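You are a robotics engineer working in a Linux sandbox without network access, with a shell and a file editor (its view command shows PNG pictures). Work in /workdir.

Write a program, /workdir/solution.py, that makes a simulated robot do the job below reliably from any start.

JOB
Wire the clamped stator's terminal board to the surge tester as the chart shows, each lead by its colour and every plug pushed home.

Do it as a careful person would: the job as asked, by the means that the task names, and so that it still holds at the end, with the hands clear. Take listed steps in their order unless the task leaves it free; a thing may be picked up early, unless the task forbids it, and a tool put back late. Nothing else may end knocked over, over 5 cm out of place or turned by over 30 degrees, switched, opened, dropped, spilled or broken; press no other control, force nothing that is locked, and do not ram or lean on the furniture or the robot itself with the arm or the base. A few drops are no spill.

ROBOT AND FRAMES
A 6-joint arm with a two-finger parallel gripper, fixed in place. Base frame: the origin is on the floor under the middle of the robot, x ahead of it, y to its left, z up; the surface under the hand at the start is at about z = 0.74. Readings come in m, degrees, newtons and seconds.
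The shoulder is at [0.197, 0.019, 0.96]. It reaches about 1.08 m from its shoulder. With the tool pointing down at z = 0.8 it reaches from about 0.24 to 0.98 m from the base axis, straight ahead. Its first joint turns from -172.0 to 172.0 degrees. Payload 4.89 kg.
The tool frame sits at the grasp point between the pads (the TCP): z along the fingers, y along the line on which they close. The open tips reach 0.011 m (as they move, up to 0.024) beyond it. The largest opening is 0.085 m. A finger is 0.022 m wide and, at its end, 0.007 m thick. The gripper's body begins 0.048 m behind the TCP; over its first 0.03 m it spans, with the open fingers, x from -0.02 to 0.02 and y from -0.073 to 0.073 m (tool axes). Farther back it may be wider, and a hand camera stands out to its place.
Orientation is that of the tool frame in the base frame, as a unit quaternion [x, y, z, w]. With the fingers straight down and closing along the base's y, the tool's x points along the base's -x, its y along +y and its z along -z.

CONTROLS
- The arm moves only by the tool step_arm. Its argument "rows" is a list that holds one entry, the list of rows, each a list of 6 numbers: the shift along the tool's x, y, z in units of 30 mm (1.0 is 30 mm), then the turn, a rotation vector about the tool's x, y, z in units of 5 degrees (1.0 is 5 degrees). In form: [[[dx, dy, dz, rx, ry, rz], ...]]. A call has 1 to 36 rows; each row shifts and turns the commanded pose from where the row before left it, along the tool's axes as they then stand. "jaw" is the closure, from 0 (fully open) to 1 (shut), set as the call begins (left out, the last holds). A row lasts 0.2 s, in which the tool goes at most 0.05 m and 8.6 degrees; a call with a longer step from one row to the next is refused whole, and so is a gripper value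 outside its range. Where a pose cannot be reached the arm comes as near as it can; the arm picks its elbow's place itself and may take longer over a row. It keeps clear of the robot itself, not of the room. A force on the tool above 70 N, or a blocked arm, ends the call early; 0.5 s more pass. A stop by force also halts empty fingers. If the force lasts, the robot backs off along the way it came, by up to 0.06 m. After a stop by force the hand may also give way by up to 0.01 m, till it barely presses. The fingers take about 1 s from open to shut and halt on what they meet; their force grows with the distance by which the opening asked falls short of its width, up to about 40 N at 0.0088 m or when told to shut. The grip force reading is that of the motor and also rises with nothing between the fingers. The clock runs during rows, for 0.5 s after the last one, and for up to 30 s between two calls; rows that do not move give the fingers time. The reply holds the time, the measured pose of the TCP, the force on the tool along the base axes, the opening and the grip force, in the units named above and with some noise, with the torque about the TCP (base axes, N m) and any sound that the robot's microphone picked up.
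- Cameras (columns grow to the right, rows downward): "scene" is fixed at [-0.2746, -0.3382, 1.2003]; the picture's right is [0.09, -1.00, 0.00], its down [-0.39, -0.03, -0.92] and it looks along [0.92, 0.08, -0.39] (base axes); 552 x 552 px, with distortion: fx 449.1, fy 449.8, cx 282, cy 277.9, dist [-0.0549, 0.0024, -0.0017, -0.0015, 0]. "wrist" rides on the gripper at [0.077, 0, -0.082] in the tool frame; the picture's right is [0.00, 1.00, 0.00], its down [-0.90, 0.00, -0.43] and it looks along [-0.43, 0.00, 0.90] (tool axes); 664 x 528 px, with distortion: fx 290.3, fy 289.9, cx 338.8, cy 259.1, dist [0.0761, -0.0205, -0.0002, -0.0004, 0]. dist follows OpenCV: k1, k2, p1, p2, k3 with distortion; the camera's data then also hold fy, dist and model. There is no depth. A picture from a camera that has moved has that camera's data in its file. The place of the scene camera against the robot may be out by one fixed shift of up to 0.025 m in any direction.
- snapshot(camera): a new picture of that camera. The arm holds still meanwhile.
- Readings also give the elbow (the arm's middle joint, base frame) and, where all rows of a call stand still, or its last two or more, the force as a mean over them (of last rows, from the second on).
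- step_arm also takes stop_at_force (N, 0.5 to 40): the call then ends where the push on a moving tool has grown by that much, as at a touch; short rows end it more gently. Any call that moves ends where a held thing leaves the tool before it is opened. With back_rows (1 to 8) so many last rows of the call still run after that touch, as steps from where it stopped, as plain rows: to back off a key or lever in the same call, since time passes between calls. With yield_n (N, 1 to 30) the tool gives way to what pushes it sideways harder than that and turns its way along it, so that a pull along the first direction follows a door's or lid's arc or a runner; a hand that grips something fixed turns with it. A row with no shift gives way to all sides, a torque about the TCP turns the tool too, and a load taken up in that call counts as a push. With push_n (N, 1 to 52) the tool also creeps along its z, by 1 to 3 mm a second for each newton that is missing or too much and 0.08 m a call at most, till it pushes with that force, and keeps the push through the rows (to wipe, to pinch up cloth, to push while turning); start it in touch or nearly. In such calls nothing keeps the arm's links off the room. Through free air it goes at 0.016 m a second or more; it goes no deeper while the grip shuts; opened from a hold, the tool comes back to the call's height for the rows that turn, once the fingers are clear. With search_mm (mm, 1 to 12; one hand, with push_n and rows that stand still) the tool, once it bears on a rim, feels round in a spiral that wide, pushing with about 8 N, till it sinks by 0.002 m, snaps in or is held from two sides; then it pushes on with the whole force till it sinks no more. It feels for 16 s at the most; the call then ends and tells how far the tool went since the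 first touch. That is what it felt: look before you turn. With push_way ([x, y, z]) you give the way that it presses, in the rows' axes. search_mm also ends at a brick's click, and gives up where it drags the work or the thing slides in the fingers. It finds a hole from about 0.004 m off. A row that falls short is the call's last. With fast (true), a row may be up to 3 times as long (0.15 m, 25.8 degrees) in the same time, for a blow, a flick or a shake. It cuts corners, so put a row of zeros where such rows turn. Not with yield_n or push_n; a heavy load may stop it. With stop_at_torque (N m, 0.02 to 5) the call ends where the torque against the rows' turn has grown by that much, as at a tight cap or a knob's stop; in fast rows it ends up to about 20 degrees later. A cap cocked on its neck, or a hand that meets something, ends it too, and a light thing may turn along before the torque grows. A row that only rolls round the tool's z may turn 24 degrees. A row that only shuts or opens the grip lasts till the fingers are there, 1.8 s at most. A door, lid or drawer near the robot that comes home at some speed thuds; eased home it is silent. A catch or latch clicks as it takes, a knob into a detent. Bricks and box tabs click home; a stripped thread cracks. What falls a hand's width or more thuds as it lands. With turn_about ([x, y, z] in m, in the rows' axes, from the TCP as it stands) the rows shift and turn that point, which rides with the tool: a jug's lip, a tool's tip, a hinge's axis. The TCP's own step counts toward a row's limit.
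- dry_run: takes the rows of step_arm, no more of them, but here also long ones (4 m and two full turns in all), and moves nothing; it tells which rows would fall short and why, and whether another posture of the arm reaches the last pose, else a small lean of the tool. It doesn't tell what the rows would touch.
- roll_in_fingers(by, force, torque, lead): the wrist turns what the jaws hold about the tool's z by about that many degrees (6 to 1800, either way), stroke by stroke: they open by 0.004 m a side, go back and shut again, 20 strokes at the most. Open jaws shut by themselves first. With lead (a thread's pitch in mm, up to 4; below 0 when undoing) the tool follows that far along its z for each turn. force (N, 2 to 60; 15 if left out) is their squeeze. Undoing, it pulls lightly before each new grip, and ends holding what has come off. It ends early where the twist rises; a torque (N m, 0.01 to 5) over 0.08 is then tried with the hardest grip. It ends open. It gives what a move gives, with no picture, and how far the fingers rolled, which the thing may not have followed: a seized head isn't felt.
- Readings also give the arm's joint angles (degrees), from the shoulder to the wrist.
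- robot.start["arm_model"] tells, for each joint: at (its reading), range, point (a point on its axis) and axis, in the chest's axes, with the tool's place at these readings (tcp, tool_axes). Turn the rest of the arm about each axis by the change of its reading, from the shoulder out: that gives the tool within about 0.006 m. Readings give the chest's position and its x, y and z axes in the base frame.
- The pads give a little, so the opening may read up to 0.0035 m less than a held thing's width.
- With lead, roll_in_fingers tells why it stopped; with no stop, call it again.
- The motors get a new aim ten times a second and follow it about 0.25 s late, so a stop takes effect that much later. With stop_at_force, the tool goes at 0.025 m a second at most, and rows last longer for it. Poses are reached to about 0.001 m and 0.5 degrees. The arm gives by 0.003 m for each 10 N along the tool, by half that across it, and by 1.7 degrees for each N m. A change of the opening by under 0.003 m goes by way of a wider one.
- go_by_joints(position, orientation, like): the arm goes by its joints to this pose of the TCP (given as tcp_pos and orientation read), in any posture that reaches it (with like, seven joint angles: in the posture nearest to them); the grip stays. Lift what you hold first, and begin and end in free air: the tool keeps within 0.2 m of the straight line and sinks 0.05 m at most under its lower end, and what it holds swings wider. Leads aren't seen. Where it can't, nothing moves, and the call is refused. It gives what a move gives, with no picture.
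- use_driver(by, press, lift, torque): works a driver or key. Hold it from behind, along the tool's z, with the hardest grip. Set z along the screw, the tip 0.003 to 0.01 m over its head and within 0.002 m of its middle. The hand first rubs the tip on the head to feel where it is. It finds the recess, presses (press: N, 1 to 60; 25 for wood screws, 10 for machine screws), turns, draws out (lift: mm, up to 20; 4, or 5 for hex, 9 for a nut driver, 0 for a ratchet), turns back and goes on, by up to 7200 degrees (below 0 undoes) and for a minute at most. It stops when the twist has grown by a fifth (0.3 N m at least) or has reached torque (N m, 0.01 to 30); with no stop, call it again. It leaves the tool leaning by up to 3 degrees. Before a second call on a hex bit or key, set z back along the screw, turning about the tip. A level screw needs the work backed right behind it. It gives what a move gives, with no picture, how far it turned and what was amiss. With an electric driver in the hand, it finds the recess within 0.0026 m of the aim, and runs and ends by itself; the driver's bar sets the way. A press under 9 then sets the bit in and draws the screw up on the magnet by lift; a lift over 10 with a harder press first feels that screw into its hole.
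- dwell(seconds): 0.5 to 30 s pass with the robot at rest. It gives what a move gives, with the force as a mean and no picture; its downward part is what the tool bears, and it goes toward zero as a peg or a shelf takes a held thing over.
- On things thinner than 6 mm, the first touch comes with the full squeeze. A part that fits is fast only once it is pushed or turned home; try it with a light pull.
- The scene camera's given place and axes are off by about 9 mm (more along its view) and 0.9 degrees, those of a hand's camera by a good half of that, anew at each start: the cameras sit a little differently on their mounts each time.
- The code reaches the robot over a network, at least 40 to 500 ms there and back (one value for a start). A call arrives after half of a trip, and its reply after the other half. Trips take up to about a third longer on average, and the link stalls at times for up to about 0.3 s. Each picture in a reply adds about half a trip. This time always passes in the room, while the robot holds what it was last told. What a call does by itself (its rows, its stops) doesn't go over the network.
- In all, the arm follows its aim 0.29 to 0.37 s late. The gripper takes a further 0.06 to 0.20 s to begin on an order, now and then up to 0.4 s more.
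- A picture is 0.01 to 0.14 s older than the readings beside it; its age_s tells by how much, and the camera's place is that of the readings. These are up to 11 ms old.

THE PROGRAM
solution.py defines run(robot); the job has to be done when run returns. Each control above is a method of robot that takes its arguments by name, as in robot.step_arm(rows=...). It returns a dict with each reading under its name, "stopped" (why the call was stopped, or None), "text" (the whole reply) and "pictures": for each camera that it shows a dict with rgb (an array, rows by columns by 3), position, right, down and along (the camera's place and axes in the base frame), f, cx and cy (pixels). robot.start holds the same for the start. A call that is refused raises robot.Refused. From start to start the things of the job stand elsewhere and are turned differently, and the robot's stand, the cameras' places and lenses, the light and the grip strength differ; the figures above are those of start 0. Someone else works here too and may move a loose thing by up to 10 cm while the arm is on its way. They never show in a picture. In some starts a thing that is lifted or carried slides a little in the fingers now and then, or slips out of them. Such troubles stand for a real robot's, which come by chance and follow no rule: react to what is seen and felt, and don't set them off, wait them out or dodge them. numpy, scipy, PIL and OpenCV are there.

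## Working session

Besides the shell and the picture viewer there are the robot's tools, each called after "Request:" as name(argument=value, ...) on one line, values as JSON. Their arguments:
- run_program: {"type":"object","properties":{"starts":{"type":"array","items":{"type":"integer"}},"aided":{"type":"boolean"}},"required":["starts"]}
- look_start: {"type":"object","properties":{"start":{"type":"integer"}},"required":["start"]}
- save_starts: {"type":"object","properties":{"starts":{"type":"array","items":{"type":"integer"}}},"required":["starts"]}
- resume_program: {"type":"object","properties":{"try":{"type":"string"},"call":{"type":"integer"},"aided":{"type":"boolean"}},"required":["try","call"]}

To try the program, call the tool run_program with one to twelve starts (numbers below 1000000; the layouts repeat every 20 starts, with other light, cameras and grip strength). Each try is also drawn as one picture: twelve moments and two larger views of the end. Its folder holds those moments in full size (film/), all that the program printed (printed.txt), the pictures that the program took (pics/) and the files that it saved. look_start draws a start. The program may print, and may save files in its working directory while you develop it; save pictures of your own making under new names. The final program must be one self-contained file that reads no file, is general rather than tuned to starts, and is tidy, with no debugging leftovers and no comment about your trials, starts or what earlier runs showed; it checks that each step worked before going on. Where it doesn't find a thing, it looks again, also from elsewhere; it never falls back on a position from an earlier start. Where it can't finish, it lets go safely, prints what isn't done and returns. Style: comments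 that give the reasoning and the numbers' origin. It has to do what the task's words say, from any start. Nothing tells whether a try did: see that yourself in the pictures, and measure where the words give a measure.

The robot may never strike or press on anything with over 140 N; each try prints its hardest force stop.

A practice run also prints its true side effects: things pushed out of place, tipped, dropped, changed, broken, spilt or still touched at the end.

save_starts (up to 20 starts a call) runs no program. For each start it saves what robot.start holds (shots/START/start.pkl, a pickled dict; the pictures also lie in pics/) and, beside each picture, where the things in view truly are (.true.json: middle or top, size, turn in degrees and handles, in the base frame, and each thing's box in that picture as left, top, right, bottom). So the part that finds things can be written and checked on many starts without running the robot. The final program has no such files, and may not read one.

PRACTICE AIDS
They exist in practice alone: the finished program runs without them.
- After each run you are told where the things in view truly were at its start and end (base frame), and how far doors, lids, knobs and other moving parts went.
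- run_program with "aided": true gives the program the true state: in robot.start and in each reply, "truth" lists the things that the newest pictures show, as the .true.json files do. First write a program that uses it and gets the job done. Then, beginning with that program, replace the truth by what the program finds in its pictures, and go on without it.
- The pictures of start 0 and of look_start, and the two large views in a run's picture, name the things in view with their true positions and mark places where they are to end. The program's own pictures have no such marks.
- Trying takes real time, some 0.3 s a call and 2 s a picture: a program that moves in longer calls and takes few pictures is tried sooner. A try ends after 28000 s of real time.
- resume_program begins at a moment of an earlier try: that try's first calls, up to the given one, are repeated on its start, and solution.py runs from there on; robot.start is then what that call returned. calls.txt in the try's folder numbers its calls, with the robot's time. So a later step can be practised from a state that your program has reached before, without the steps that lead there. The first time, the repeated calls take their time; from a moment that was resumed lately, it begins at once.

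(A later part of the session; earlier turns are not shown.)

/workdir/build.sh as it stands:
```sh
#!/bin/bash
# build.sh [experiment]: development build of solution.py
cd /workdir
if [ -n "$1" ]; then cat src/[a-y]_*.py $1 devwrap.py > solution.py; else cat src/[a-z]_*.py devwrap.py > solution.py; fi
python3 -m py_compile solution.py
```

```bash
cd /workdir && cat src/y_shift.py src/z_run.py && cat dev.py pm.py mkres.py t15.py
```

```text
# ---------------------------------------------------------------- moving a plug that lies awkwardly

LEAD = 0.45           # length of a cable
ROUND_CABLE = 0.016   # opening that clears a cable by 6 mm a side


def steep_pose(point, yaw, tilt, depth):
    """Fingers astride something that runs through `point` along `yaw`, their lowest corner `depth` below it."""
    lowest = PAD_CORNER[2] * np.cos(tilt) - PAD_CORNER[0] * abs(np.sin(tilt))
    return point - heading(yaw) * 0.02 * np.sin(tilt) + UP * (lowest - depth), tool_axes(yaw, tilt, np.pi)


def turned(pose, about, angle, shift):
    """The pose turned about the upright through a point, then shifted."""
    turn = Rot.from_rotvec(UP * angle).as_matrix()
    return about + turn @ (pose[0] - about) + shift, turn @ pose[1]


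def trail(nodes, shifts):
    """Where a chain's last two nodes end up when its first is drawn along each of the shifts."""
    lengths = np.linalg.norm(np.diff(nodes, axis=0), axis=1)
    chains = np.repeat(nodes[None], len(shifts), axis=0)
    for _ in range(40):
        chains[:, 0] += shifts / 40
        for k, length in enumerate(lengths):
            chains[:, k + 1] = chains[:, k] + length * unit(chains[:, k + 1] - chains[:, k])
    return chains[:, -2], chains[:, -1]


class Shifter(Hands):
    """Brings a plug that the leaning hand cannot take to where it can, with fingers that stand steeply."""

    def handiness(self, faces, yaws, others):
        """For plugs that would lie so: 1 if they and slightly different ones can be taken, less if only some can."""
        bench = self.bench
        ways = np.c_[np.cos(yaws), np.sin(yaws), 0 * yaws]
        u, v, _ = bench.local(faces - ways * BODY / 2).T
        free = (u > -0.16) & (np.abs(v) < 0.52) & (np.minimum(bench.room(faces + ways * PIN), bench.room(faces - ways * BODY)) > 0.012)
        for other in others:
            free &= other.gap(faces - ways * BODY / 2) > 0.03
        slant, share = np.radians(35), np.zeros(len(faces))
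        for swivel in (-0.25, 0, 0.25) if free.any() else ():
            axes = Rot.from_euler("ZYZ", [(yaw + swivel, np.pi / 2 + slant, np.pi) for yaw in yaws[free]]).as_matrix()
            poses = list(zip(faces[free] - axes @ plug_in_hand(slant)[0], axes))
            share[free] += np.max([(self.clearance(poses, 0.045, kin) > 0.004) * (0.9 if kin.sense > 0 else 1) for kin in self.arm.postures], 0) / 3
        return share

    def steep_grips(self, point, way, depth, opening, others, swivels=(0,)):
        """Ways to stand the fingers astride a plug or a cable, as (cost, posture, turn from `way`, tilt)."""
        grips = []
        for kin in self.arm.postures:
            tries = [(back + swivel, tilt) for back in (0, np.pi) for swivel in swivels for tilt in np.radians([-15, 0, 15, 30, 45])]
            poses = [steep_pose(point, bearing(way) + turn, tilt, depth) for turn, tilt in tries]
            gaps = np.minimum(*(self.clearance([moved(pose, UP * up) for pose in poses], opening, kin) for up in (0.003, self.LOOK_UP)))
            grips += [(abs(tilt - 0.2) + 2 * abs(np.sin(turn)) + 0.4 * (kin is not self.arm.kin), kin, turn, tilt)
                      for (turn, tilt), pose, gap in zip(tries, poses, gaps) if gap > 0.002 and fingers_fit(pose, opening, others)]
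        return sorted(grips, key=lambda grip: grip[0])

    def slack(self, colour, points, spent=0.0):
        """How much cable is left over between points and the lead's standing plug, whose cable first has to come down."""
        mates = [s for s, c in self.standing.items() if c == colour]
        return LEAD - spent - 0.13 - np.linalg.norm((points - self.bench.sockets[mates[0]])[..., :2], axis=-1) if mates else 1 + 0 * points[..., 0]

    def move_plug(self, plug, others, top):
        """Take a plug by its body and lay it in a handy place.  Returns whether there was a way to."""
        bench, arm, middle = self.bench, self.arm, plug.at(-BODY / 2)
        grips = self.steep_grips(middle, plug.way, 0.0065, ROUND_PLUG, others)
        if not grips:
            return False
        u, v, turn = (m.ravel() for m in np.meshgrid(np.arange(-0.12, 0.15, 0.03), np.arange(-0.48, 0.49, 0.03), np.arange(-1.2, 1.21, 0.3)))
        places, yaws = bench.origin + np.c_[u, v, 0 * u + RADIUS] @ bench.frame, bench.yaw + turn
        ways = np.c_[np.cos(yaws), np.sin(yaws), 0 * yaws]
        far = np.linalg.norm(places - middle, axis=1)
        clutter = np.max([top.clutter(places + ways * a + np.cross(UP, ways) * b) for a in (-0.015, 0, 0.015) for b in (-0.015, 0, 0.015)], 0)
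        # A plug that is pushed ahead has its cable bunched behind it, which would turn it back.
        cost = 5 * far + 0.7 * np.abs(wrap(yaws - bearing(plug.way))) + 0.5 * clutter + 0.3 * np.abs(turn)
        order = np.flatnonzero((far > 0.025) & (far < 0.4) & (self.slack(plug.colour, places) > 0))
        order = order[np.argsort(cost[order])][:900]
        handy = self.handiness(places[order] + ways[order] * BODY / 2, yaws[order], others)
        order = order[np.argsort(cost[order] + 3 * (1 - handy))][:min(40, np.sum(handy > 0.5))]

        def way_to(k, pose):
            end = turned(pose, middle, wrap(yaws[k] - bearing(plug.way)), places[k] - middle)
            for height in (0.03, 0.08, 0.14, 0.18):
                a, b = (moved(p, UP * max(bench.table + height + RADIUS - z, 0.015)) for p, z in ((pose, middle[2]), (end, places[k, 2])))
                path = between(moved(pose, UP * 0.004), a) + between(a, b) + between(b, moved(end, UP * 0.01))
                if self.passable(path, 0.03, 0.002, kin) and self.clearance(between(a, b), 0.03, kin, self.with_arches()).min() > (-0.05 if height < 0.18 else -1):
                    return path, end
            return None

        for k in order:
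            for _, kin, turn, tilt in grips[:8]:
                def pose_for(p):
                    return steep_pose(p.at(-BODY / 2), bearing(p.way) + turn, tilt, 0.0065)

                way = way_to(k, pose_for(plug))
                if way:
                    note("move", bench.local(middle), bench.local(places[k]), np.degrees(wrap(yaws[k] - bearing(plug.way))), kin.sense, turn, tilt)
                    self.grip_plug(plug, kin, pose_for)
                    self.carry(way[0], step=0.02)
                    arm.go(*way[1], step=0.004, stop_at_force=3)
                    self.let_go()
                    self.last_seen[plug.colour] = places[k]
                    return True
        return False

    def draw_cable(self, plug, others, top):
        """Take a plug's cable and draw the plug along the table.  Returns whether there was a way to."""
        bench, line = self.bench, top.trace(plug)
        angles, lengths = (m.ravel() for m in np.meshgrid(np.arange(-1.75, 1.76, 0.25), (0.05, 0.08, 0.12, 0.16, 0.21)))
        options, last = [], -9
        for i in range(4, min(len(line) - 2, 40)):
            way = unit(line[i - 2] - line[i + 2])
            beside = np.array([line[i] + way * a + np.cross(UP, way) * b for a in (-0.01, 0, 0.01) for b in (-0.014, -0.01, -0.007, 0.007, 0.01, 0.014)])
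            if i < last + 4 or top.clutter(beside).max() > 0.5 or bench.local(line[i])[0] < -0.2:
                continue
            grips = self.steep_grips(line[i], way, 0.001, ROUND_CABLE, others + [plug], (0, -0.4, 0.4))
            if not grips:
                continue
            last = i
            shifts = np.array([heading(bearing(-way) + a) * d for a, d in zip(angles, lengths)])
            boot, middle = trail(np.vstack([line[i:2:-5], line[0], np.r_[plug.at(-BODY / 2)[:2], line[0, 2]]]), shifts)
            ways = unit(middle - boot)
            handy = self.handiness(middle + ways * BODY / 2 + UP * 0.0055, np.arctan2(ways[:, 1], ways[:, 0]), others)
            slack = self.slack(plug.colour, line[i] + shifts, 0.006 * i)
            good = (bench.local(line[i] + shifts)[:, 0] > -0.19) & (slack > min(0, self.slack(plug.colour, line[i], 0.006 * i)))
            good &= (handy > 0.25) & (np.linalg.norm(middle - plug.at(-BODY / 2), axis=1) > 0.025)
            options += [(grips[0][0] + 0.02 * i + 3 * lengths[k] + 0.3 * abs(angles[k]) + 3 * (1 - handy[k]), i, way, grips, shifts[k], angles[k], middle[k])
                        for k in np.flatnonzero(good)]
        for _, i, way, grips, shift, angle, middle in sorted(options, key=lambda o: o[0])[:60]:
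            for _, kin, turn, tilt in grips[:4]:
                pose = steep_pose(line[i], bearing(way) + turn, tilt, 0.001)
                # The hand turns with the cable, so that no kink is left to spring back.
                for share in (1, 0.5, 0):
                    end = turned(pose, line[i], share * np.clip(angle, -1, 1), shift + UP * 0.008)
                    if self.passable(between(moved(pose, UP * 0.008), end), ROUND_CABLE, 0.003, kin):
                        note("draw", i, len(line), bench.local(line[i]), shift @ bench.frame.T, bench.local(middle), kin.sense, turn, tilt)
                        self.grip_cable(plug.colour, line[i], way, kin, pose)
                        self.arm.go(*moved(self.arm.aim, UP * 0.008), settle=0)
                        self.arm.go(*end, step=0.02, stop_at_force=5)
                        self.let_go()
                        self.last_seen[plug.colour] = middle
                        return True
        return False

    def grip_cable(self, colour, point, way, kin, pose):
        """Look at a cable once more from just above, set the fingers down astride it and close them."""
        arm = self.arm
        self.travel(moved(pose, UP * self.LOOK_UP), kin, opening=0.04)
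        top = TopView(arm.look(), self.bench, 0.002, point, 0.06)
        offsets, side = np.arange(-0.012, 0.0121, 0.001), np.cross(UP, way)
        like = top.read(top.like[..., COLOURS.index(colour)], point + offsets[:, None, None] * side + np.linspace(-0.008, 0.008, 9)[:, None] * way)
        like = np.convolve(like.mean(1), np.ones(3) / 3, "same") - 10 * np.abs(offsets)
        note("cable", like.max(), offsets[like.argmax()])
        if like.max() < 0.2:
            raise Trouble(f"the {colour} cable is not where it was seen")
        pose = moved(pose, side * offsets[like.argmax()])
        arm.go(*moved(pose, UP * 0.012), step=0.02, opening=ROUND_CABLE, stop_at_force=6)
        arm.go(*moved(pose, -UP * 0.003), step=0.003, stop_at_force=3)
        arm.go(*moved(arm.pose, UP * 0.001), settle=0)
        arm.grip(0)
        arm.trim()
        note("pinch", arm.width, (arm.pose[0] - pose[0]) * 1000, arm.force)
        if not 0.0006 < arm.width < 0.0055:
            raise Trouble(f"the fingers closed to {arm.width * 1000:.1f} mm, not on the {colour} cable alone")

    def let_go(self):
        arm = self.arm
        arm.grip(ROUND_PLUG)
        arm.trim()
        arm.go(*self.raised(arm.aim, arm.aim[0][2] + 0.05), step=0.02, settle=0)

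    def shift(self, plugs, others, view, by_cable):
        """Move one of a lead's loose plugs.  Holding the plug itself is the surer way, unless that has just failed."""
        ways = [self.move_plug, self.draw_cable]
        for way in ways[::-1] if by_cable else ways:
            for plug in sorted(plugs, key=lambda p: np.linalg.norm(p.face - self.base)):
                if way(plug, [p for p in plugs + others if p is not plug], TopView(view, self.bench, 0.002, plug.face, 0.33)):
                    return
        raise Trouble(f"the {plugs[0].colour} plug lies where the hand cannot get at it")

# ---------------------------------------------------------------- the job

class Job(Shifter):

    def wire(self, socket, colour):
        """Get a plug of this colour home in this socket; after any trouble, start again from looking for it."""
        failures = 0
        for _ in range(12):
            try:
                view, plugs = self.find(colour)
                own, others = ([p for p in plugs if (p.colour == colour) == same] for same in (True, False))
                plans = [(self.plan(p, [o for o in plugs if o is not p], socket), p) for p in own]
                plans = [(*plan, p) for plan, p in plans if plan]
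                note("==", colour, socket, len(own), len(plans), failures)
                if plans and failures % 3 < 2:
                    _, kin, slant, yaw, plug = min(plans, key=lambda plan: plan[0])
                    note("plan", _, kin.sense, np.degrees(slant), np.degrees(yaw - self.bench.yaw), self.bench.local(plug.face))
                    self.connect(plug, socket, kin, slant, yaw)
                    return True
                failures += bool(plans)
                self.shift(own, others, view, failures % 2 == 1)
            except Trouble as trouble:
                print(f"{colour} lead: {trouble}")
                note("trouble", trouble)
                self.let_go()
                failures += 1
                if socket in self.standing:
                    return True
        return False

    def do(self):
        bench_views = self.survey()
        bench = self.bench
        wanted = self.colours_of_sockets(bench_views)
        for v in (0.33, -0.33):
            self.overview(bench.at(0.05, v))
        # The nearest lead comes first, and its nearer socket, so that no cable is drawn across a lead that still lies there.
        for colour in sorted(COLOURS, key=lambda c: abs(bench.local(self.last_seen.get(c, bench.at(0, 1)))[1])):
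            sockets = [s for s in range(12) if wanted[s] == colour]
            for socket in sorted(sockets, key=lambda s: np.linalg.norm(bench.sockets[s] - self.last_seen.get(colour, bench.origin))):
                self.wire(socket, colour)
            self.look_at(bench.at(-0.04, 0, 0.04), 0.33, yaw=bench.yaw, lean=0.3)
        print("missing", [s for s in range(12) if s not in self.standing], self.arm.heard)


def run(robot):
    try:
        Job(robot).do()
    except Trouble as trouble:
        print(f"Not done: {trouble}")
import json,glob,os,sys
for f in sorted(glob.glob('/workdir/src/[a-y]_*.py')): exec(compile(open(f).read(),f,'exec'))
np.set_printoptions(precision=4,suppress=True,linewidth=200)
def loadpic(stem):
    d=json.load(open(stem+'.json')); d['rgb']=cv2.imread(stem+'.png')[:,:,::-1].copy(); return d
def save(name,rgb,scale=1):
    if scale!=1: rgb=cv2.resize(rgb,None,fx=scale,fy=scale,interpolation=cv2.INTER_CUBIC)
    cv2.imwrite(name,rgb[:,:,::-1] if rgb.ndim==3 else rgb)
from mont import mont
import re
def runpics(run):
    """list of (stem, truth, last reading) for each snapshot of a run"""
    stems=[f[:-4] for f in sorted(glob.glob(run+'/pics/*.png')) if '/000_' not in f]
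    out=[];last=None;rd=None
    for l in open(run+'/log.jsonl'):
        r=json.loads(l)
        if r.get('truth') is not None: last=r['truth']
        if 'tcp_pos' in r: rd=r
        if r['name']=='snapshot' and len(out)<len(stems): out.append((stems[len(out)],last,rd))
    return out
def notes(run):
    return open(run+('/notes.txt' if os.path.exists(run+'/notes.txt') else '/printed.txt')).read()
def note(*a): pass
def runsurvey(run):
    t=notes(run)
    l=[l for l in t.split('\n') if ' survey ' in l][0]
    g=re.findall(r'\[([^\[\]]*)\]',l)
    f=lambda s:np.array(s.replace(',',' ').split(),float)
    return f(g[1]),Bench([f(g[2]),f(g[3])])
def getview(item,M):
    stem,T,rd=item
    v=View(loadpic(stem),M)
    v.tool=(np.array(rd['tcp_pos']),Rot.from_quat(rd['orientation']).as_matrix())
    v.hand=hand_in_picture(v,v.tool,rd['width']); return v
def trueplugs(T):
    return [(t['name'].split()[0],np.array(t['centre']),t['yaw'],t['tilt']) for t in (T or []) if t['name'].endswith('plug')]
def drawplug(im,v,p,col=(255,0,255),k=1):
    for q in v.project(outline(p.face,p.way,v.pos)[0]):
        cv2.circle(im,tuple(((q+0.5)*k-0.5).round().astype(int)),1,col,-1)
import sys
from dev import *
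# pm.py run cols scale crop(x0,y0,x1,y1 or -) picnumbers...
run='runs/'+sys.argv[1]; P=runpics(run); ims=[]
for k in sys.argv[5:]:
    im=cv2.imread(P[int(k)-1][0]+'.png')
    if sys.argv[4]!='-':
        x0,y0,x1,y1=map(int,sys.argv[4].split(',')); im=im[y0:y1,x0:x1].copy()
    cv2.putText(im,k,(3,16),0,0.6,(255,0,255),2); ims.append(im)
mont(ims,'v/a.png',int(sys.argv[2]),float(sys.argv[3]))
import sys,re
from dev import *
# mkres.py RUN : header that restores the survey of a run
run='runs/'+sys.argv[1]; t=notes(run); l=[l for l in t.split('\n') if ' survey ' in l][0]
g=[np.array(x.replace(',',' ').split(),float).tolist() for x in re.findall(r'\[([^\[\]]*)\]',l)[1:4]]
import pickle; st=pickle.load(open('shots/%d/start.pkl'%(int(sys.argv[1].split('start')[1])%20),'rb'))
print('_M=np.array(%r); _P=[np.array(%r),np.array(%r)]'%tuple(g))
print('_AM=%r'%json.loads(json.dumps(st['arm_model'],default=lambda o:np.asarray(o).tolist())))
print('''def _restore(cls,robot):
    robot.start.setdefault('arm_model',_AM); J=cls(robot); J.arm.mount=_M; J.bench=Bench(_P); return J
_WANT=['green','black','white','red','yellow','blue','red','yellow','blue','black','white','green']''')
from dev import *
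import pickle,time,sys
exec(open('src/z_run.py').read())
def note(*a): print(*[np.round(x,3) if isinstance(x,(float,np.floating,np.ndarray)) else x for x in a])
import dev; dev.note=note
class R: pass
class Stop(Exception): pass
def stop(*a,**k): raise Stop
ims=[]
for run,k,col,sv,st in (('010_start12',51,'white',.3,{3:'red',6:'red',4:'yellow',5:'blue',9:'black',10:'white',11:'green'}),('010_start12',52,'yellow',-.3,{3:'red',6:'red',4:'yellow',5:'blue',9:'black',10:'white',11:'green'}),('010_start4',16,'blue',.3,{}),('010_start4',16,'white',.3,{}),('010_start4',15,'black',-.3,{}),('010_start0',30,'yellow',-.3,{})):
    r=R(); r.start=pickle.load(open('shots/%s/start.pkl'%run.split('start')[1],'rb')); J=Job(r)
    M,b=runsurvey('runs/'+run); J.bench=b; J.standing=st; J.arm.kin=J.arm.postures[0]; v=getview(runpics('runs/'+run)[k-1],M)
    J.look_at=lambda *a,**k:v; J.grip_plug=J.grip_cable=stop
    t=time.time(); _,plugs,dbt=J.overview(b.at(0,sv)); print(col,[(p.colour,round(p.quality,2)) for p in plugs],[(p.colour) for p in dbt],round(time.time()-t,1))
    im=v.rgb.copy(); top=TopView(v,b,0.002,b.at(0,sv),0.33)
    for p in plugs:
        for q in v.project(top.trace(p)): cv2.circle(im,tuple(q.round().astype(int)),1,(255,0,255),-1)
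    ims.append(im[:,:,::-1])
    for bc in (False,True):
        t=time.time()
        try: J.shift([p for p in plugs if p.colour==col],[p for p in plugs if p.colour!=col],v,bc)
        except Stop: pass
        except Trouble as e: print(e)
        print('  t',round(time.time()-t,1))
mont(ims,'v/a.png',3,0.8)
```

```bash
cd /workdir && sed -i 's/return LEAD - spent - 0.13 - /return LEAD - spent - 0.10 - /' src/y_shift.py && ./build.sh
```

```text
(no output)
```

Request:
run_program(starts=[0,1,2,4,12,17], aided=true)

```text
start 0: the program ran to its end; ended at 977 s after 369 calls; force stops 1, the hardest at 97 N; side effects: none; picture: runs/012_start0/film.png
truly, at the start (base frame, m): red test lead middle [0.843, -0.057, 0.743]; red plug middle [0.945, -0.153, 0.747], turned -141.0 degrees; red plug middle [0.915, -0.177, 0.747], turned -141.0 degrees; yellow test lead middle [0.428, -0.403, 0.743]; yellow plug middle [0.515, -0.515, 0.747], turned -155.0 degrees; yellow plug middle [0.48, -0.531, 0.747], turned -155.0 degrees; blue test lead middle [0.74, 0.011, 0.743]; blue plug middle [0.798, -0.117, 0.747], turned -164.0 degrees; black test lead middle [0.409, -0.512, 0.745]; black plug middle [0.493, -0.624, 0.747], turned -154.0 degrees; black plug middle [0.458, -0.641, 0.747], turned -154.0 degrees; white test lead middle [0.833, 0.153, 0.743]; white plug middle [0.9, 0.03, 0.747], turned -159.0 degrees; white plug middle [0.864, 0.016, 0.747], turned -159.0 degrees; green test lead middle [0.258, -0.487, 0.743]; green plug middle [0.394, -0.523, 0.747], turned -113.0 degrees
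truly, at the end (base frame, m): red test lead middle [0.552, -0.193, 0.815]; red plug middle [0.564, -0.307, 0.795], turned 108.0 degrees; red plug middle [0.658, -0.139, 0.795], turned 127.0 degrees; yellow test lead middle [0.529, -0.225, 0.803]; yellow plug middle [0.627, -0.17, 0.793], turned 72.0 degrees; yellow plug middle [0.532, -0.339, 0.793], turned -16.0 degrees; blue test lead middle [0.51, -0.257, 0.799]; blue plug middle [0.596, -0.202, 0.793], turned 101.0 degrees; blue plug middle [0.501, -0.37, 0.793], turned -5.0 degrees; black test lead middle [0.52, -0.218, 0.823]; black plug middle [0.664, -0.207, 0.794], turned 62.0 degrees; black plug middle [0.527, -0.271, 0.794], turned -31.0 degrees; white test lead middle [0.546, -0.198, 0.826]; white plug middle [0.496, -0.302, 0.793], turned 90.0 degrees; white plug middle [0.633, -0.238, 0.793], turned 115.0 degrees; green test lead middle [0.606, -0.311, 0.845]
black lead: the arm was stopped on its way: stopped in row 6: the force on the tool passed its limit at 97 N (the readings are from after the stop); the commanded pose is now the measured one
white lead: the plug has slid in the fingers
missing [] snap

start 1: the program ran to its end; ended at 1055 s after 420 calls; force stops 0; side effects: none; picture: runs/012_start1/film.png
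truly, at the start (base frame, m): red test lead middle [0.848, 0.123, 0.743]; red plug middle [0.965, 0.046, 0.747], turned -131.0 degrees; red plug middle [0.94, 0.017, 0.747], turned -131.0 degrees; yellow test lead middle [0.477, -0.312, 0.743]; yellow plug middle [0.595, -0.388, 0.747], turned -131.0 degrees; yellow plug middle [0.57, -0.417, 0.747], turned -131.0 degrees; blue test lead middle [0.874, 0.012, 0.743]; blue plug middle [0.992, -0.064, 0.747], turned -131.0 degrees; blue plug middle [0.967, -0.093, 0.747], turned -131.0 degrees; black test lead middle [0.389, -0.41, 0.746]; black plug middle [0.446, -0.537, 0.748], turned 19.0 degrees; black plug middle [0.398, -0.547, 0.748], turned 2.0 degrees; white test lead middle [1.034, 0.107, 0.743]; white plug middle [1.117, -0.006, 0.747], turned -152.0 degrees; white plug middle [1.083, -0.024, 0.747], turned -152.0 degrees; green test lead middle [0.372, -0.436, 0.747]
truly, at the end (base frame, m): red test lead middle [0.673, -0.113, 0.807]; red plug middle [0.67, -0.201, 0.793], turned 107.0 degrees; red plug middle [0.764, -0.033, 0.793], turned 126.0 degrees; yellow test lead middle [0.633, -0.129, 0.794]; yellow plug middle [0.638, -0.233, 0.793], turned -7.0 degrees; yellow plug middle [0.733, -0.064, 0.793], turned -7.0 degrees; blue test lead middle [0.728, -0.2, 0.836]; blue plug middle [0.607, -0.264, 0.793], turned 128.0 degrees; blue plug middle [0.702, -0.095, 0.793], turned 88.0 degrees; black test lead middle [0.664, -0.097, 0.821]; black plug middle [0.77, -0.101, 0.793], turned -123.0 degrees; black plug middle [0.633, -0.165, 0.793], turned 141.0 degrees; white test lead middle [0.631, -0.11, 0.81]; white plug middle [0.602, -0.196, 0.793], turned 26.0 degrees; white plug middle [0.739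, -0.132, 0.794], turned 104.0 degrees; green test lead middle [0.677, -0.11, 0.805]
green lead: the plug slipped out of the fingers
black lead: the fingers did not get down beside the black plug
black lead: the fingers did not get down beside the black plug
black lead: the black cable is not where it was seen
black lead: the black cable is not where it was seen
black lead: the black cable is not where it was seen
black lead: the fingers closed to 0.0 mm, not on the black plug alone
missing [] snap

start 2: the program ran to its end; ended at 791 s after 300 calls; force stops 0; side effects: none; picture: runs/012_start2/film.png
truly, at the start (base frame, m): red test lead middle [0.492, 0.569, 0.743]; red plug middle [0.632, 0.577, 0.747], turned -94.0 degrees; red plug middle [0.629, 0.539, 0.747], turned -94.0 degrees; yellow test lead middle [0.515, -0.028, 0.745]; yellow plug middle [0.648, 0.022, 0.747], turned -71.0 degrees; yellow plug middle [0.651, -0.016, 0.747], turned -88.0 degrees; blue test lead middle [0.599, 0.474, 0.743]; blue plug middle [0.734, 0.51, 0.747], turned -83.0 degrees; blue plug middle [0.739, 0.472, 0.747], turned -83.0 degrees; black test lead middle [0.67, -0.182, 0.743]; black plug middle [0.796, -0.12, 0.747], turned -71.0 degrees; black plug middle [0.808, -0.156, 0.747], turned -71.0 degrees; white test lead middle [0.589, 0.621, 0.743]; white plug middle [0.724, 0.6, 0.747], turned -100.0 degrees; white plug middle [0.718, 0.562, 0.747], turned -100.0 degrees; green test lead middle [0.56, -0.008, 0.744]
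truly, at the end (base frame, m): red test lead middle [0.544, 0.248, 0.809]; red plug middle [0.564, 0.367, 0.793], turned 140.0 degrees; red plug middle [0.616, 0.181, 0.793], turned -17.0 degrees; yellow test lead middle [0.53, 0.083, 0.786]; yellow plug middle [0.665, 0.036, 0.748], turned -98.0 degrees; yellow plug middle [0.616, 0.137, 0.793], turned 27.0 degrees; blue test lead middle [0.54, 0.178, 0.801]; blue plug middle [0.564, 0.279, 0.793], turned 141.0 degrees; blue plug middle [0.616, 0.093, 0.793], turned 63.0 degrees; black test lead middle [0.651, 0.202, 0.849]; black plug middle [0.616, 0.323, 0.793], turned 157.0 degrees; black plug middle [0.564, 0.181, 0.793], turned 36.0 degrees; white test lead middle [0.533, 0.214, 0.808]; white plug middle [0.564, 0.137, 0.793], turned 88.0 degrees; white plug middle [0.616, 0.279, 0.793], turned 161.0 degrees; green test lead middle [0.543, 0.224, 0.808]
yellow lead: the yellow plug lies where the hand cannot get at it
yellow lead: the yellow plug lies where the hand cannot get at it
yellow lead: the yellow plug lies where the hand cannot get at it
yellow lead: the yellow plug lies where the hand cannot get at it
yellow lead: the yellow plug lies where the hand cannot get at it
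yellow lead: the yellow plug lies where the hand cannot get at it
yellow lead: the yellow plug lies where the hand cannot get at it
yellow lead: the yellow plug lies where the hand cannot get at it
yellow lead: the yellow plug lies where the hand cannot get at it
yellow lead: the yellow plug lies where the hand cannot get at it
yellow lead: the yellow plug lies where the hand cannot get at it
yellow lead: the yellow plug lies where the hand cannot get at it
missing [4] snap

start 4: the program ran to its end; ended at 2123 s after 764 calls; force stops 0; side effects: none; picture: runs/012_start4/film.png
truly, at the start (base frame, m): red test lead middle [0.85, -0.003, 0.743]; red plug middle [0.986, -0.032, 0.747], turned -115.0 degrees; red plug middle [0.976, -0.068, 0.747], turned -109.0 degrees; yellow test lead middle [0.449, -0.299, 0.743]; yellow plug middle [0.549, -0.397, 0.747], turned -142.0 degrees; yellow plug middle [0.519, -0.421, 0.747], turned -142.0 degrees; blue test lead middle [0.825, 0.033, 0.745]; blue plug middle [0.905, -0.082, 0.747], turned -150.0 degrees; blue plug middle [0.871, -0.1, 0.747], turned -152.0 degrees; black test lead middle [0.33, -0.392, 0.743]; black plug middle [0.408, -0.509, 0.747], turned -154.0 degrees; black plug middle [0.373, -0.526, 0.747], turned -154.0 degrees; white test lead middle [0.889, 0.174, 0.743]; white plug middle [1.014, 0.11, 0.747], turned -125.0 degrees; white plug middle [0.992, 0.079, 0.747], turned -125.0 degrees; green test lead middle [0.459, -0.445, 0.743]
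truly, at the end (base frame, m): red test lead middle [0.601, -0.011, 0.732]; red plug middle [0.558, 0.025, 0.528], turned -59.0 degrees; red plug middle [0.729, -0.069, 0.793], turned -167.0 degrees; yellow test lead middle [0.605, -0.151, 0.806]; yellow plug middle [0.698, -0.1, 0.793], turned 83.0 degrees; yellow plug middle [0.603, -0.268, 0.793], turned -9.0 degrees; blue test lead middle [0.574, -0.189, 0.798]; blue plug middle [0.667, -0.131, 0.793], turned 102.0 degrees; blue plug middle [0.572, -0.299, 0.793], turned 40.0 degrees; black test lead middle [0.673, -0.248, 0.849]; black plug middle [0.597, -0.2, 0.793], turned -8.0 degrees; black plug middle [0.734, -0.136, 0.793], turned -94.0 degrees; white test lead middle [0.593, -0.17, 0.806]; white plug middle [0.703, -0.168, 0.793], turned 115.0 degrees; white plug middle [0.566, -0.231, 0.793], turned -107.0 degrees; green test lead middle [0.631, -0.151, 0.826]
blue lead: the plug has slid in the fingers
yellow lead: the fingers closed to 0.0 mm, not on the yellow cable alone
red lead: the fingers did not get down beside the red plug
red lead: no loose red plug was found
red lead: no loose red plug was found
red lead: no loose red plug was found
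red lead: no loose red plug was found
red lead: no loose red plug was found
red lead: no loose red plug was found
red lead: no loose red plug was found
red lead: no loose red plug was found
red lead: no loose red plug was found
red lead: no loose red plug was found
red lead: no loose red plug was found
red lead: no loose red plug was found
missing [6] snap

start 12: the program ran to its end; ended at 867 s after 299 calls; force stops 0; side effects: none; picture: runs/012_start12/film.png
truly, at the start (base frame, m): red test lead middle [0.716, 0.126, 0.743]; red plug middle [0.831, 0.045, 0.747], turned -133.0 degrees; red plug middle [0.805, 0.017, 0.748], turned -132.0 degrees; yellow test lead middle [0.311, -0.312, 0.745]; yellow plug middle [0.42, -0.4, 0.747], turned -119.0 degrees; blue test lead middle [0.805, -0.01, 0.743]; blue plug middle [0.878, -0.13, 0.747], turned -157.0 degrees; blue plug middle [0.843, -0.145, 0.747], turned -157.0 degrees; black test lead middle [0.167, -0.476, 0.743]; black plug middle [0.307, -0.485, 0.747], turned -102.0 degrees; black plug middle [0.299, -0.523, 0.747], turned -102.0 degrees; white test lead middle [0.846, 0.055, 0.743]; white plug middle [0.953, -0.001, 0.747], turned -97.0 degrees; white plug middle [0.949, -0.039, 0.747], turned -97.0 degrees; green test lead middle [0.322, -0.335, 0.743]; green plug middle [0.403, -0.447, 0.747], turned -153.0 degrees
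truly, at the end (base frame, m): red test lead middle [0.551, -0.148, 0.803]; red plug middle [0.564, -0.237, 0.793], turned -5.0 degrees; red plug middle [0.658, -0.068, 0.793], turned 35.0 degrees; yellow test lead middle [0.52, -0.172, 0.801]; yellow plug middle [0.532, -0.268, 0.793], turned -17.0 degrees; yellow plug middle [0.627, -0.099, 0.793], turned -20.0 degrees; blue test lead middle [0.521, -0.177, 0.791]; blue plug middle [0.501, -0.299, 0.793], turned 138.0 degrees; blue plug middle [0.596, -0.131, 0.793], turned 102.0 degrees; black test lead middle [0.562, -0.116, 0.856]; black plug middle [0.664, -0.137, 0.793], turned 90.0 degrees; black plug middle [0.527, -0.2, 0.793], turned -6.0 degrees; white test lead middle [0.617, -0.254, 0.853]; white plug middle [0.633, -0.168, 0.793], turned 116.0 degrees; white plug middle [0.496, -0.231, 0.793], turned 168.0 degrees; green test lead middle [0.561, -0.154, 0.807]
missing [] snap

start 17: the program ran to its end; ended at 1544 s after 593 calls; force stops 0; side effects: none; picture: runs/012_start17/film.png
truly, at the start (base frame, m): red test lead middle [0.658, -0.42, 0.743]; red plug middle [0.68, -0.558, 0.747], turned -178.0 degrees; red plug middle [0.642, -0.559, 0.747], turned -178.0 degrees; yellow test lead middle [0.146, -0.359, 0.743]; yellow plug middle [0.099, -0.493, 0.747], turned 144.0 degrees; yellow plug middle [0.067, -0.471, 0.747], turned 144.0 degrees; blue test lead middle [0.609, -0.316, 0.743]; blue plug middle [0.604, -0.456, 0.747], turned 170.0 degrees; blue plug middle [0.566, -0.45, 0.747], turned 170.0 degrees; black test lead middle [-0.069, -0.452, 0.743]; black plug middle [-0.067, -0.592, 0.747], turned 173.0 degrees; black plug middle [-0.105, -0.588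, 0.747], turned 173.0 degrees; white test lead middle [0.768, -0.45, 0.743]; white plug middle [0.788, -0.589, 0.747], turned -179.0 degrees; white plug middle [0.75, -0.589, 0.747], turned -179.0 degrees; green test lead middle [0.038, -0.465, 0.743]
truly, at the end (base frame, m): red test lead middle [0.342, -0.406, 0.821]; red plug middle [0.467, -0.414, 0.793], turned 80.0 degrees; red plug middle [0.281, -0.466, 0.793], turned -102.0 degrees; yellow test lead middle [0.341, -0.506, 0.831]; yellow plug middle [0.423, -0.414, 0.793], turned -25.0 degrees; yellow plug middle [0.237, -0.466, 0.793], turned -44.0 degrees; blue test lead middle [0.285, -0.39, 0.8]; blue plug middle [0.379, -0.414, 0.793], turned 52.0 degrees; blue plug middle [0.193, -0.466, 0.793], turned -68.0 degrees; black test lead middle [-0.097, -0.466, 0.743]; black plug middle [0.036, -0.529, 0.748], turned -157.0 degrees; black plug middle [-0.155, -0.637, 0.748], turned 160.0 degrees; white test lead middle [0.295, -0.388, 0.806]; white plug middle [0.379, -0.466, 0.793], turned 71.0 degrees; white plug middle [0.237, -0.414, 0.793], turned 163.0 degrees; green test lead middle [0.09, -0.448, 0.769]
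green lead: the arm was stopped on its way: out of reach
green lead: the arm was stopped on its way: out of reach
green lead: the arm was stopped on its way: out of reach
green lead: the arm was stopped on its way: out of reach
green lead: the arm was stopped on its way: out of reach
green lead: the arm was stopped on its way: out of reach
green lead: the arm was stopped on its way: out of reach
green lead: the arm was stopped on its way: out of reach
green lead: the arm was stopped on its way: out of reach
green lead: the arm was stopped on its way: out of reach
black lead: the arm was stopped on its way: out of reach
black lead: the arm was stopped on its way: out of reach
black lead: the fingers did not get down beside the black plug
black lead: the fingers did not get down beside the black plug
black lead: the fingers did not get down beside the black plug
black lead: the fingers did not get down beside the black plug
black lead: the fingers did not get down beside the black plug
black lead: the fingers did not get down beside the black plug
black lead: the fingers did not get down beside the black plug
black lead: the arm was stopped on its way: out of reach
black lead: the arm was stopped on its way: out of reach
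white lead: the plug did not go into its socket
missing [0, 1, 9] snap
```

```bash
cd /workdir && cut -c1-190 runs/012_start0/notes.txt | grep -v -E "\] (in|near|grip) " | head -120
```

```text
[9 p4 t20.8] survey 48 0.08 [-0.0027  0.0003  0.0012 -0.0019 -0.0075 -0.0045] [array([ 0.6458, -0.1887,  0.7809, -0.7864]), array([ 0.5142, -0.3202,  0.7807, -0.7861])]
[17 p8 t44.9] == blue 5 2 2 0
[17 p8 t44.9] plan 0.1321 -1 30.0 50.0 [0.0681 0.2445 0.0074]
[26 p11 t66.8] held [ 0.0037 -0.      0.0359] [0.5025 0.     0.8646] -1.1459 [-0.6791 -0.2    -1.2242]
[30 p11 t78.0]   ~  ['heard: snap']
[30 p11 t78.0] home [-0.4499 -0.0699 -1.2888] [-1.43 -0.27 14.54] snap
[36 p12 t94.8] == blue 8 1 0 0
[36 p12 t94.8] move [-0.0023  0.2191  0.0075] [-0.03    0.27    0.0075] -5.5948 -1 0 0.2618
[47 p14 t118.4] == blue 8 1 1 0
[47 p14 t118.4] plan 0.1844 -1 35.0 50.0 [-0.0208  0.2832  0.0074]
[56 p17 t140.8] held [ 0.0072 -0.      0.0376] [0.5714 0.     0.8207] 0.573 [-0.8132 -0.5    -0.2807]
[60 p17 t152.2]   ~  ['heard: snap']
[60 p17 t152.2] home [-1.0549 -0.2003 -0.7105] [ 0.94  0.13 13.3 ] snap
[68 p19 t172.3] == yellow 7 2 0 0
[68 p19 t172.3] move [ 0.1232 -0.2648  0.0074] [ 0.12   -0.3     0.0075] 3.208 -1 0 0.2618
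[75 p20 t189.0]   ~ stopped in row 5: the force on the tool changed by as much a []
[79 p21 t194.8] == yellow 7 2 1 0
[79 p21 t194.8] plan 0.1321 -1 30.0 -50.0 [ 0.1372 -0.3065  0.0074]
[88 p24 t216.7] held [0.0047 0.     0.0374] [0.5002 0.     0.8659] 0.0 [-0.5502  0.5    -0.9525]
[92 p24 t230.1]   ~  ['heard: snap']
[92 p24 t230.1] home [ 0.06   -0.0563 -1.4146] [ 1.   -2.97 13.49] snap
[98 p25 t246.5] == yellow 4 1 0 0
[98 p25 t246.5] move [-0.0122 -0.2118  0.0075] [-0.03   -0.27    0.0075] 3.1584 -1 0 0.0
[105 p26 t266.0]   ~ stopped in row 4: the force on the tool changed by as much a []
[109 p27 t273.4] == yellow 4 1 1 0
[109 p27 t273.4] plan 0.708 -1 45.0 -50.0 [-0.0258 -0.2892  0.0074]
[118 p30 t297.9] held [ 0.0099 -0.      0.0363] [ 0.7055 -0.      0.7087] 0.573 [-0.4988  0.4    -0.4911]
[122 p30 t310.1]   ~  ['heard: snap']
[122 p30 t310.1] home [-0.2586  0.9247 -1.0035] [ 3.12 -0.41 14.51] snap
[130 p32 t330.9] == red 3 2 2 0
[130 p32 t330.9] plan 0.8126 -1 30.0 80.0 [0.1956 0.2906 0.0074]
[139 p35 t351.6] held [0.0058 0.     0.0382] [0.4976 0.     0.8674] -2.2918 [-0.5088 -0.8    -0.9753]
[143 p35 t364.9]   ~  ['heard: snap']
[143 p35 t364.9] home [-0.0472 -1.0592 -1.0126] [-2.85  0.72 14.43] snap
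[149 p36 t380.8] == red 6 1 1 0
[149 p36 t380.8] plan 1.0726 -1 35.0 -50.0 [0.0881 0.3483 0.0074]
[158 p39 t402.2] held [0.0071 0.     0.0375] [ 0.5746 -0.      0.8185] -0.573 [-0.623   0.3    -0.9066]
[162 p39 t415.6]   ~  ['heard: snap']
[162 p39 t415.6] home [-0.0685  0.7141 -0.7507] [-0.46 -0.61 14.25] snap
[170 p41 t436.2] == green 11 2 2 0
[170 p41 t436.2] plan 0.1321 -1 30.0 -50.0 [ 0.0695 -0.3142  0.0076]
[179 p44 t457.3] held [0.0045 0.     0.0386] [0.5013 0.     0.8653] -1.1459 [-0.5323  0.6    -0.9626]
[182 p44 t467.1]   ~ stopped in row 8: the force on the tool changed by as much a []
[183 p44 t470.4]   ~  ['heard: snap']
[183 p44 t470.4] home [ 0.7647  0.1028 -0.6237] [-0.53  2.23  9.93] snap
[184 p44 t472.2] home [ 0.8647  0.2028 -0.8237] [-2.72  1.75 18.03] snap
[190 p45 t488.8] == green 0 1 1 0
[190 p45 t488.8] plan 1.0687 -1 30.0 -20.0 [ 0.0758 -0.372   0.0074]
[200 p48 t512.2] held [0.0031 0.     0.037 ] [ 0.4975 -0.      0.8675] -1.1459 [-0.528  0.4   -0.965]
[204 p48 t525.7]   ~  ['heard: snap']
[204 p48 t525.7] home [-0.4656  0.8402 -0.9791] [-2.15 -1.41  9.62] snap
[205 p48 t527.5] home [-0.2656  0.6402 -1.0791] [-3.23  1.03 13.56] snap
[213 p50 t549.2] == black 9 1 0 0
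[213 p50 t549.2] move [ 0.03   -0.2401  0.0075] [ 0.03   -0.3     0.0075] 7.6348 -1 0 0.2618
[224 p52 t573.4] == black 9 1 1 0
[224 p52 t573.4] plan 0.1321 -1 30.0 -50.0 [ 0.0401 -0.3093  0.0073]
[233 p55 t595.5] held [0.0029 0.     0.0371] [ 0.4949 -0.      0.869 ] -1.1459 [-0.3342  0.3    -0.6151]
[237 p55 t608.7]   ~  ['heard: snap']
[237 p55 t608.7] home [-0.2378  0.8872 -0.4484] [ 0.02 -1.55 12.88] snap
[245 p57 t631.1] == black 1 1 0 0
[245 p57 t631.1] move [-0.1289 -0.121   0.0076] [-0.12   -0.18    0.0075] 69.6288 -1 0 0.2618
[256 p59 t659.5] == black 1 1 0 0
[256 p59 t659.5] move [-0.1286 -0.0413  0.0075] [-0.12    0.06    0.0075] 0.8611 -1 0 0.2618
[266 p60 t682.9]   ~ stopped in row 6: the force on the tool passed its limit at  ['stops so far: 1, the hardest at 97 N']
[266 p60 t682.9] trouble the arm was stopped on its way: stopped in row 6: the force on the tool passed its limit at 97 N (the readings are from after the stop); the commanded pose is now th
[267 p60 t684.5]   ~  ['stops so far: 1, the hardest at 97 N']
[268 p60 t686.2]   ~  ['stops so far: 1, the hardest at 97 N']
[269 p60 t689.0]   ~  ['stops so far: 1, the hardest at 97 N']
[270 p61 t689.0] == black 1 1 1 1
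[270 p61 t689.0] plan 1.3728 -1 35.0 -10.0 [-0.1059  0.0691  0.0075]
[271 p61 t694.8]   ~  ['stops so far: 1, the hardest at 97 N']
[273 p62 t698.0]   ~  ['stops so far: 1, the hardest at 97 N']
[274 p62 t700.1]   ~  ['stops so far: 1, the hardest at 97 N']
[275 p62 t701.5]   ~  ['stops so far: 1, the hardest at 97 N']
[276 p62 t707.8]   ~  ['stops so far: 1, the hardest at 97 N']
[278 p63 t709.6]   ~  ['stops so far: 1, the hardest at 97 N']
[279 p64 t709.6] held [0.0055 0.     0.0376] [0.5764 0.     0.8171] -0.573 [-0.3978  0.3    -0.576 ]
[280 p64 t711.6]   ~  ['stops so far: 1, the hardest at 97 N']
[281 p64 t716.9]   ~  ['stops so far: 1, the hardest at 97 N']
[282 p64 t719.8]   ~  ['stops so far: 1, the hardest at 97 N']
[283 p64 t722.6]   ~  ['heard: snap', 'stops so far: 1, the hardest at 97 N']
[283 p64 t722.6] home [-0.4831  0.5907  0.0784] [-2.03 -0.46 14.11] snap
[284 p64 t723.7]   ~  ['stops so far: 1, the hardest at 97 N']
[285 p64 t725.2]   ~  ['stops so far: 1, the hardest at 97 N']
[286 p64 t728.6]   ~  ['stops so far: 1, the hardest at 97 N']
[287 p64 t733.9]   ~  ['stops so far: 1, the hardest at 97 N']
[288 p64 t739.8]   ~  ['stops so far: 1, the hardest at 97 N']
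[290 p65 t743.3]   ~  ['stops so far: 1, the hardest at 97 N']
[291 p66 t743.3] == white 2 2 2 0
[291 p66 t743.3] plan 1.4655 1 35.0 70.0 [0.0368 0.4219 0.0075]
[292 p66 t747.4]   ~  ['stops so far: 1, the hardest at 97 N']
[293 p66 t752.5]   ~  ['stops so far: 1, the hardest at 97 N']
[294 p66 t757.1]   ~  ['stops so far: 1, the hardest at 97 N']
[295 p66 t761.6]   ~  ['stops so far: 1, the hardest at 97 N']
[297 p67 t764.8]   ~  ['stops so far: 1, the hardest at 97 N']
[298 p67 t767.1]   ~  ['stops so far: 1, the hardest at 97 N']
[299 p67 t768.6]   ~  ['stops so far: 1, the hardest at 97 N']
[300 p67 t775.7]   ~  ['stops so far: 1, the hardest at 97 N']
[302 p68 t777.5]   ~  ['stops so far: 1, the hardest at 97 N']
[303 p69 t777.5] held [0.0062 0.     0.0364] [ 0.5741 -0.      0.8188] -1.1459 [-0.5577 -0.5    -0.8301]
[304 p69 t779.9]   ~  ['stops so far: 1, the hardest at 97 N']
[305 p69 t785.1]   ~  ['stops so far: 1, the hardest at 97 N']
[306 p69 t787.1]   ~ stopped in row 6: the force on the tool changed by as much a ['stops so far: 1, the hardest at 97 N']
[307 p69 t806.0]   ~  ['the tool went since the first touch: [-0.0039, -0.0025, -0.0056]', 'stops so far: 1, the hardest at 97 N']
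[307 p69 t806.0] felt [-3.7295 -2.8146  0.3306] [-0.22  0.75  6.84]
[308 p69 t808.5]   ~  ['stops so far: 1, the hardest at 97 N']
[308 p69 t808.5] home [-3.9295 -3.1146 -0.3694] [13.7   1.75 21.43] 
[309 p69 t811.1]   ~  ['stops so far: 1, the hardest at 97 N']
[309 p69 t811.1] rake 0 [ 15.32  -4.12 -18.1 ]
[311 p70 t813.1]   ~ stopped in row 3: the force on the tool changed by as much a ['stops so far: 1, the hardest at 97 N']
[312 p70 t814.2]   ~  ['stops so far: 1, the hardest at 97 N']
[313 p70 t815.8]   ~  ['stops so far: 1, the hardest at 97 N']
[315 p71 t817.8]   ~ stopped in row 4: the force on the tool changed by as much a ['stops so far: 1, the hardest at 97 N']
[316 p71 t835.2]   ~  ['the tool went since the first touch: [-0.0009, -0.0052, -0.0033]', 'stops so far: 1, the hardest at 97 N']
[316 p71 t835.2] felt [-1.1295 -5.6146 10.8306] [-0.42 -0.01  7.55]
[317 p71 t837.0]   ~  ['stops so far: 1, the hardest at 97 N']
[318 p71 t839.3]   ~  ['stops so far: 1, the hardest at 97 N']
[320 p72 t841.1]   ~  ['stops so far: 1, the hardest at 97 N']
[321 p73 t841.1] held [ 0.0062 -0.0005  0.0364] [ 0.5741 -0.      0.8188] -26.929 [-2.1775  0.     -1.1038]
[322 p73 t843.5]   ~  ['stops so far: 1, the hardest at 97 N']
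```

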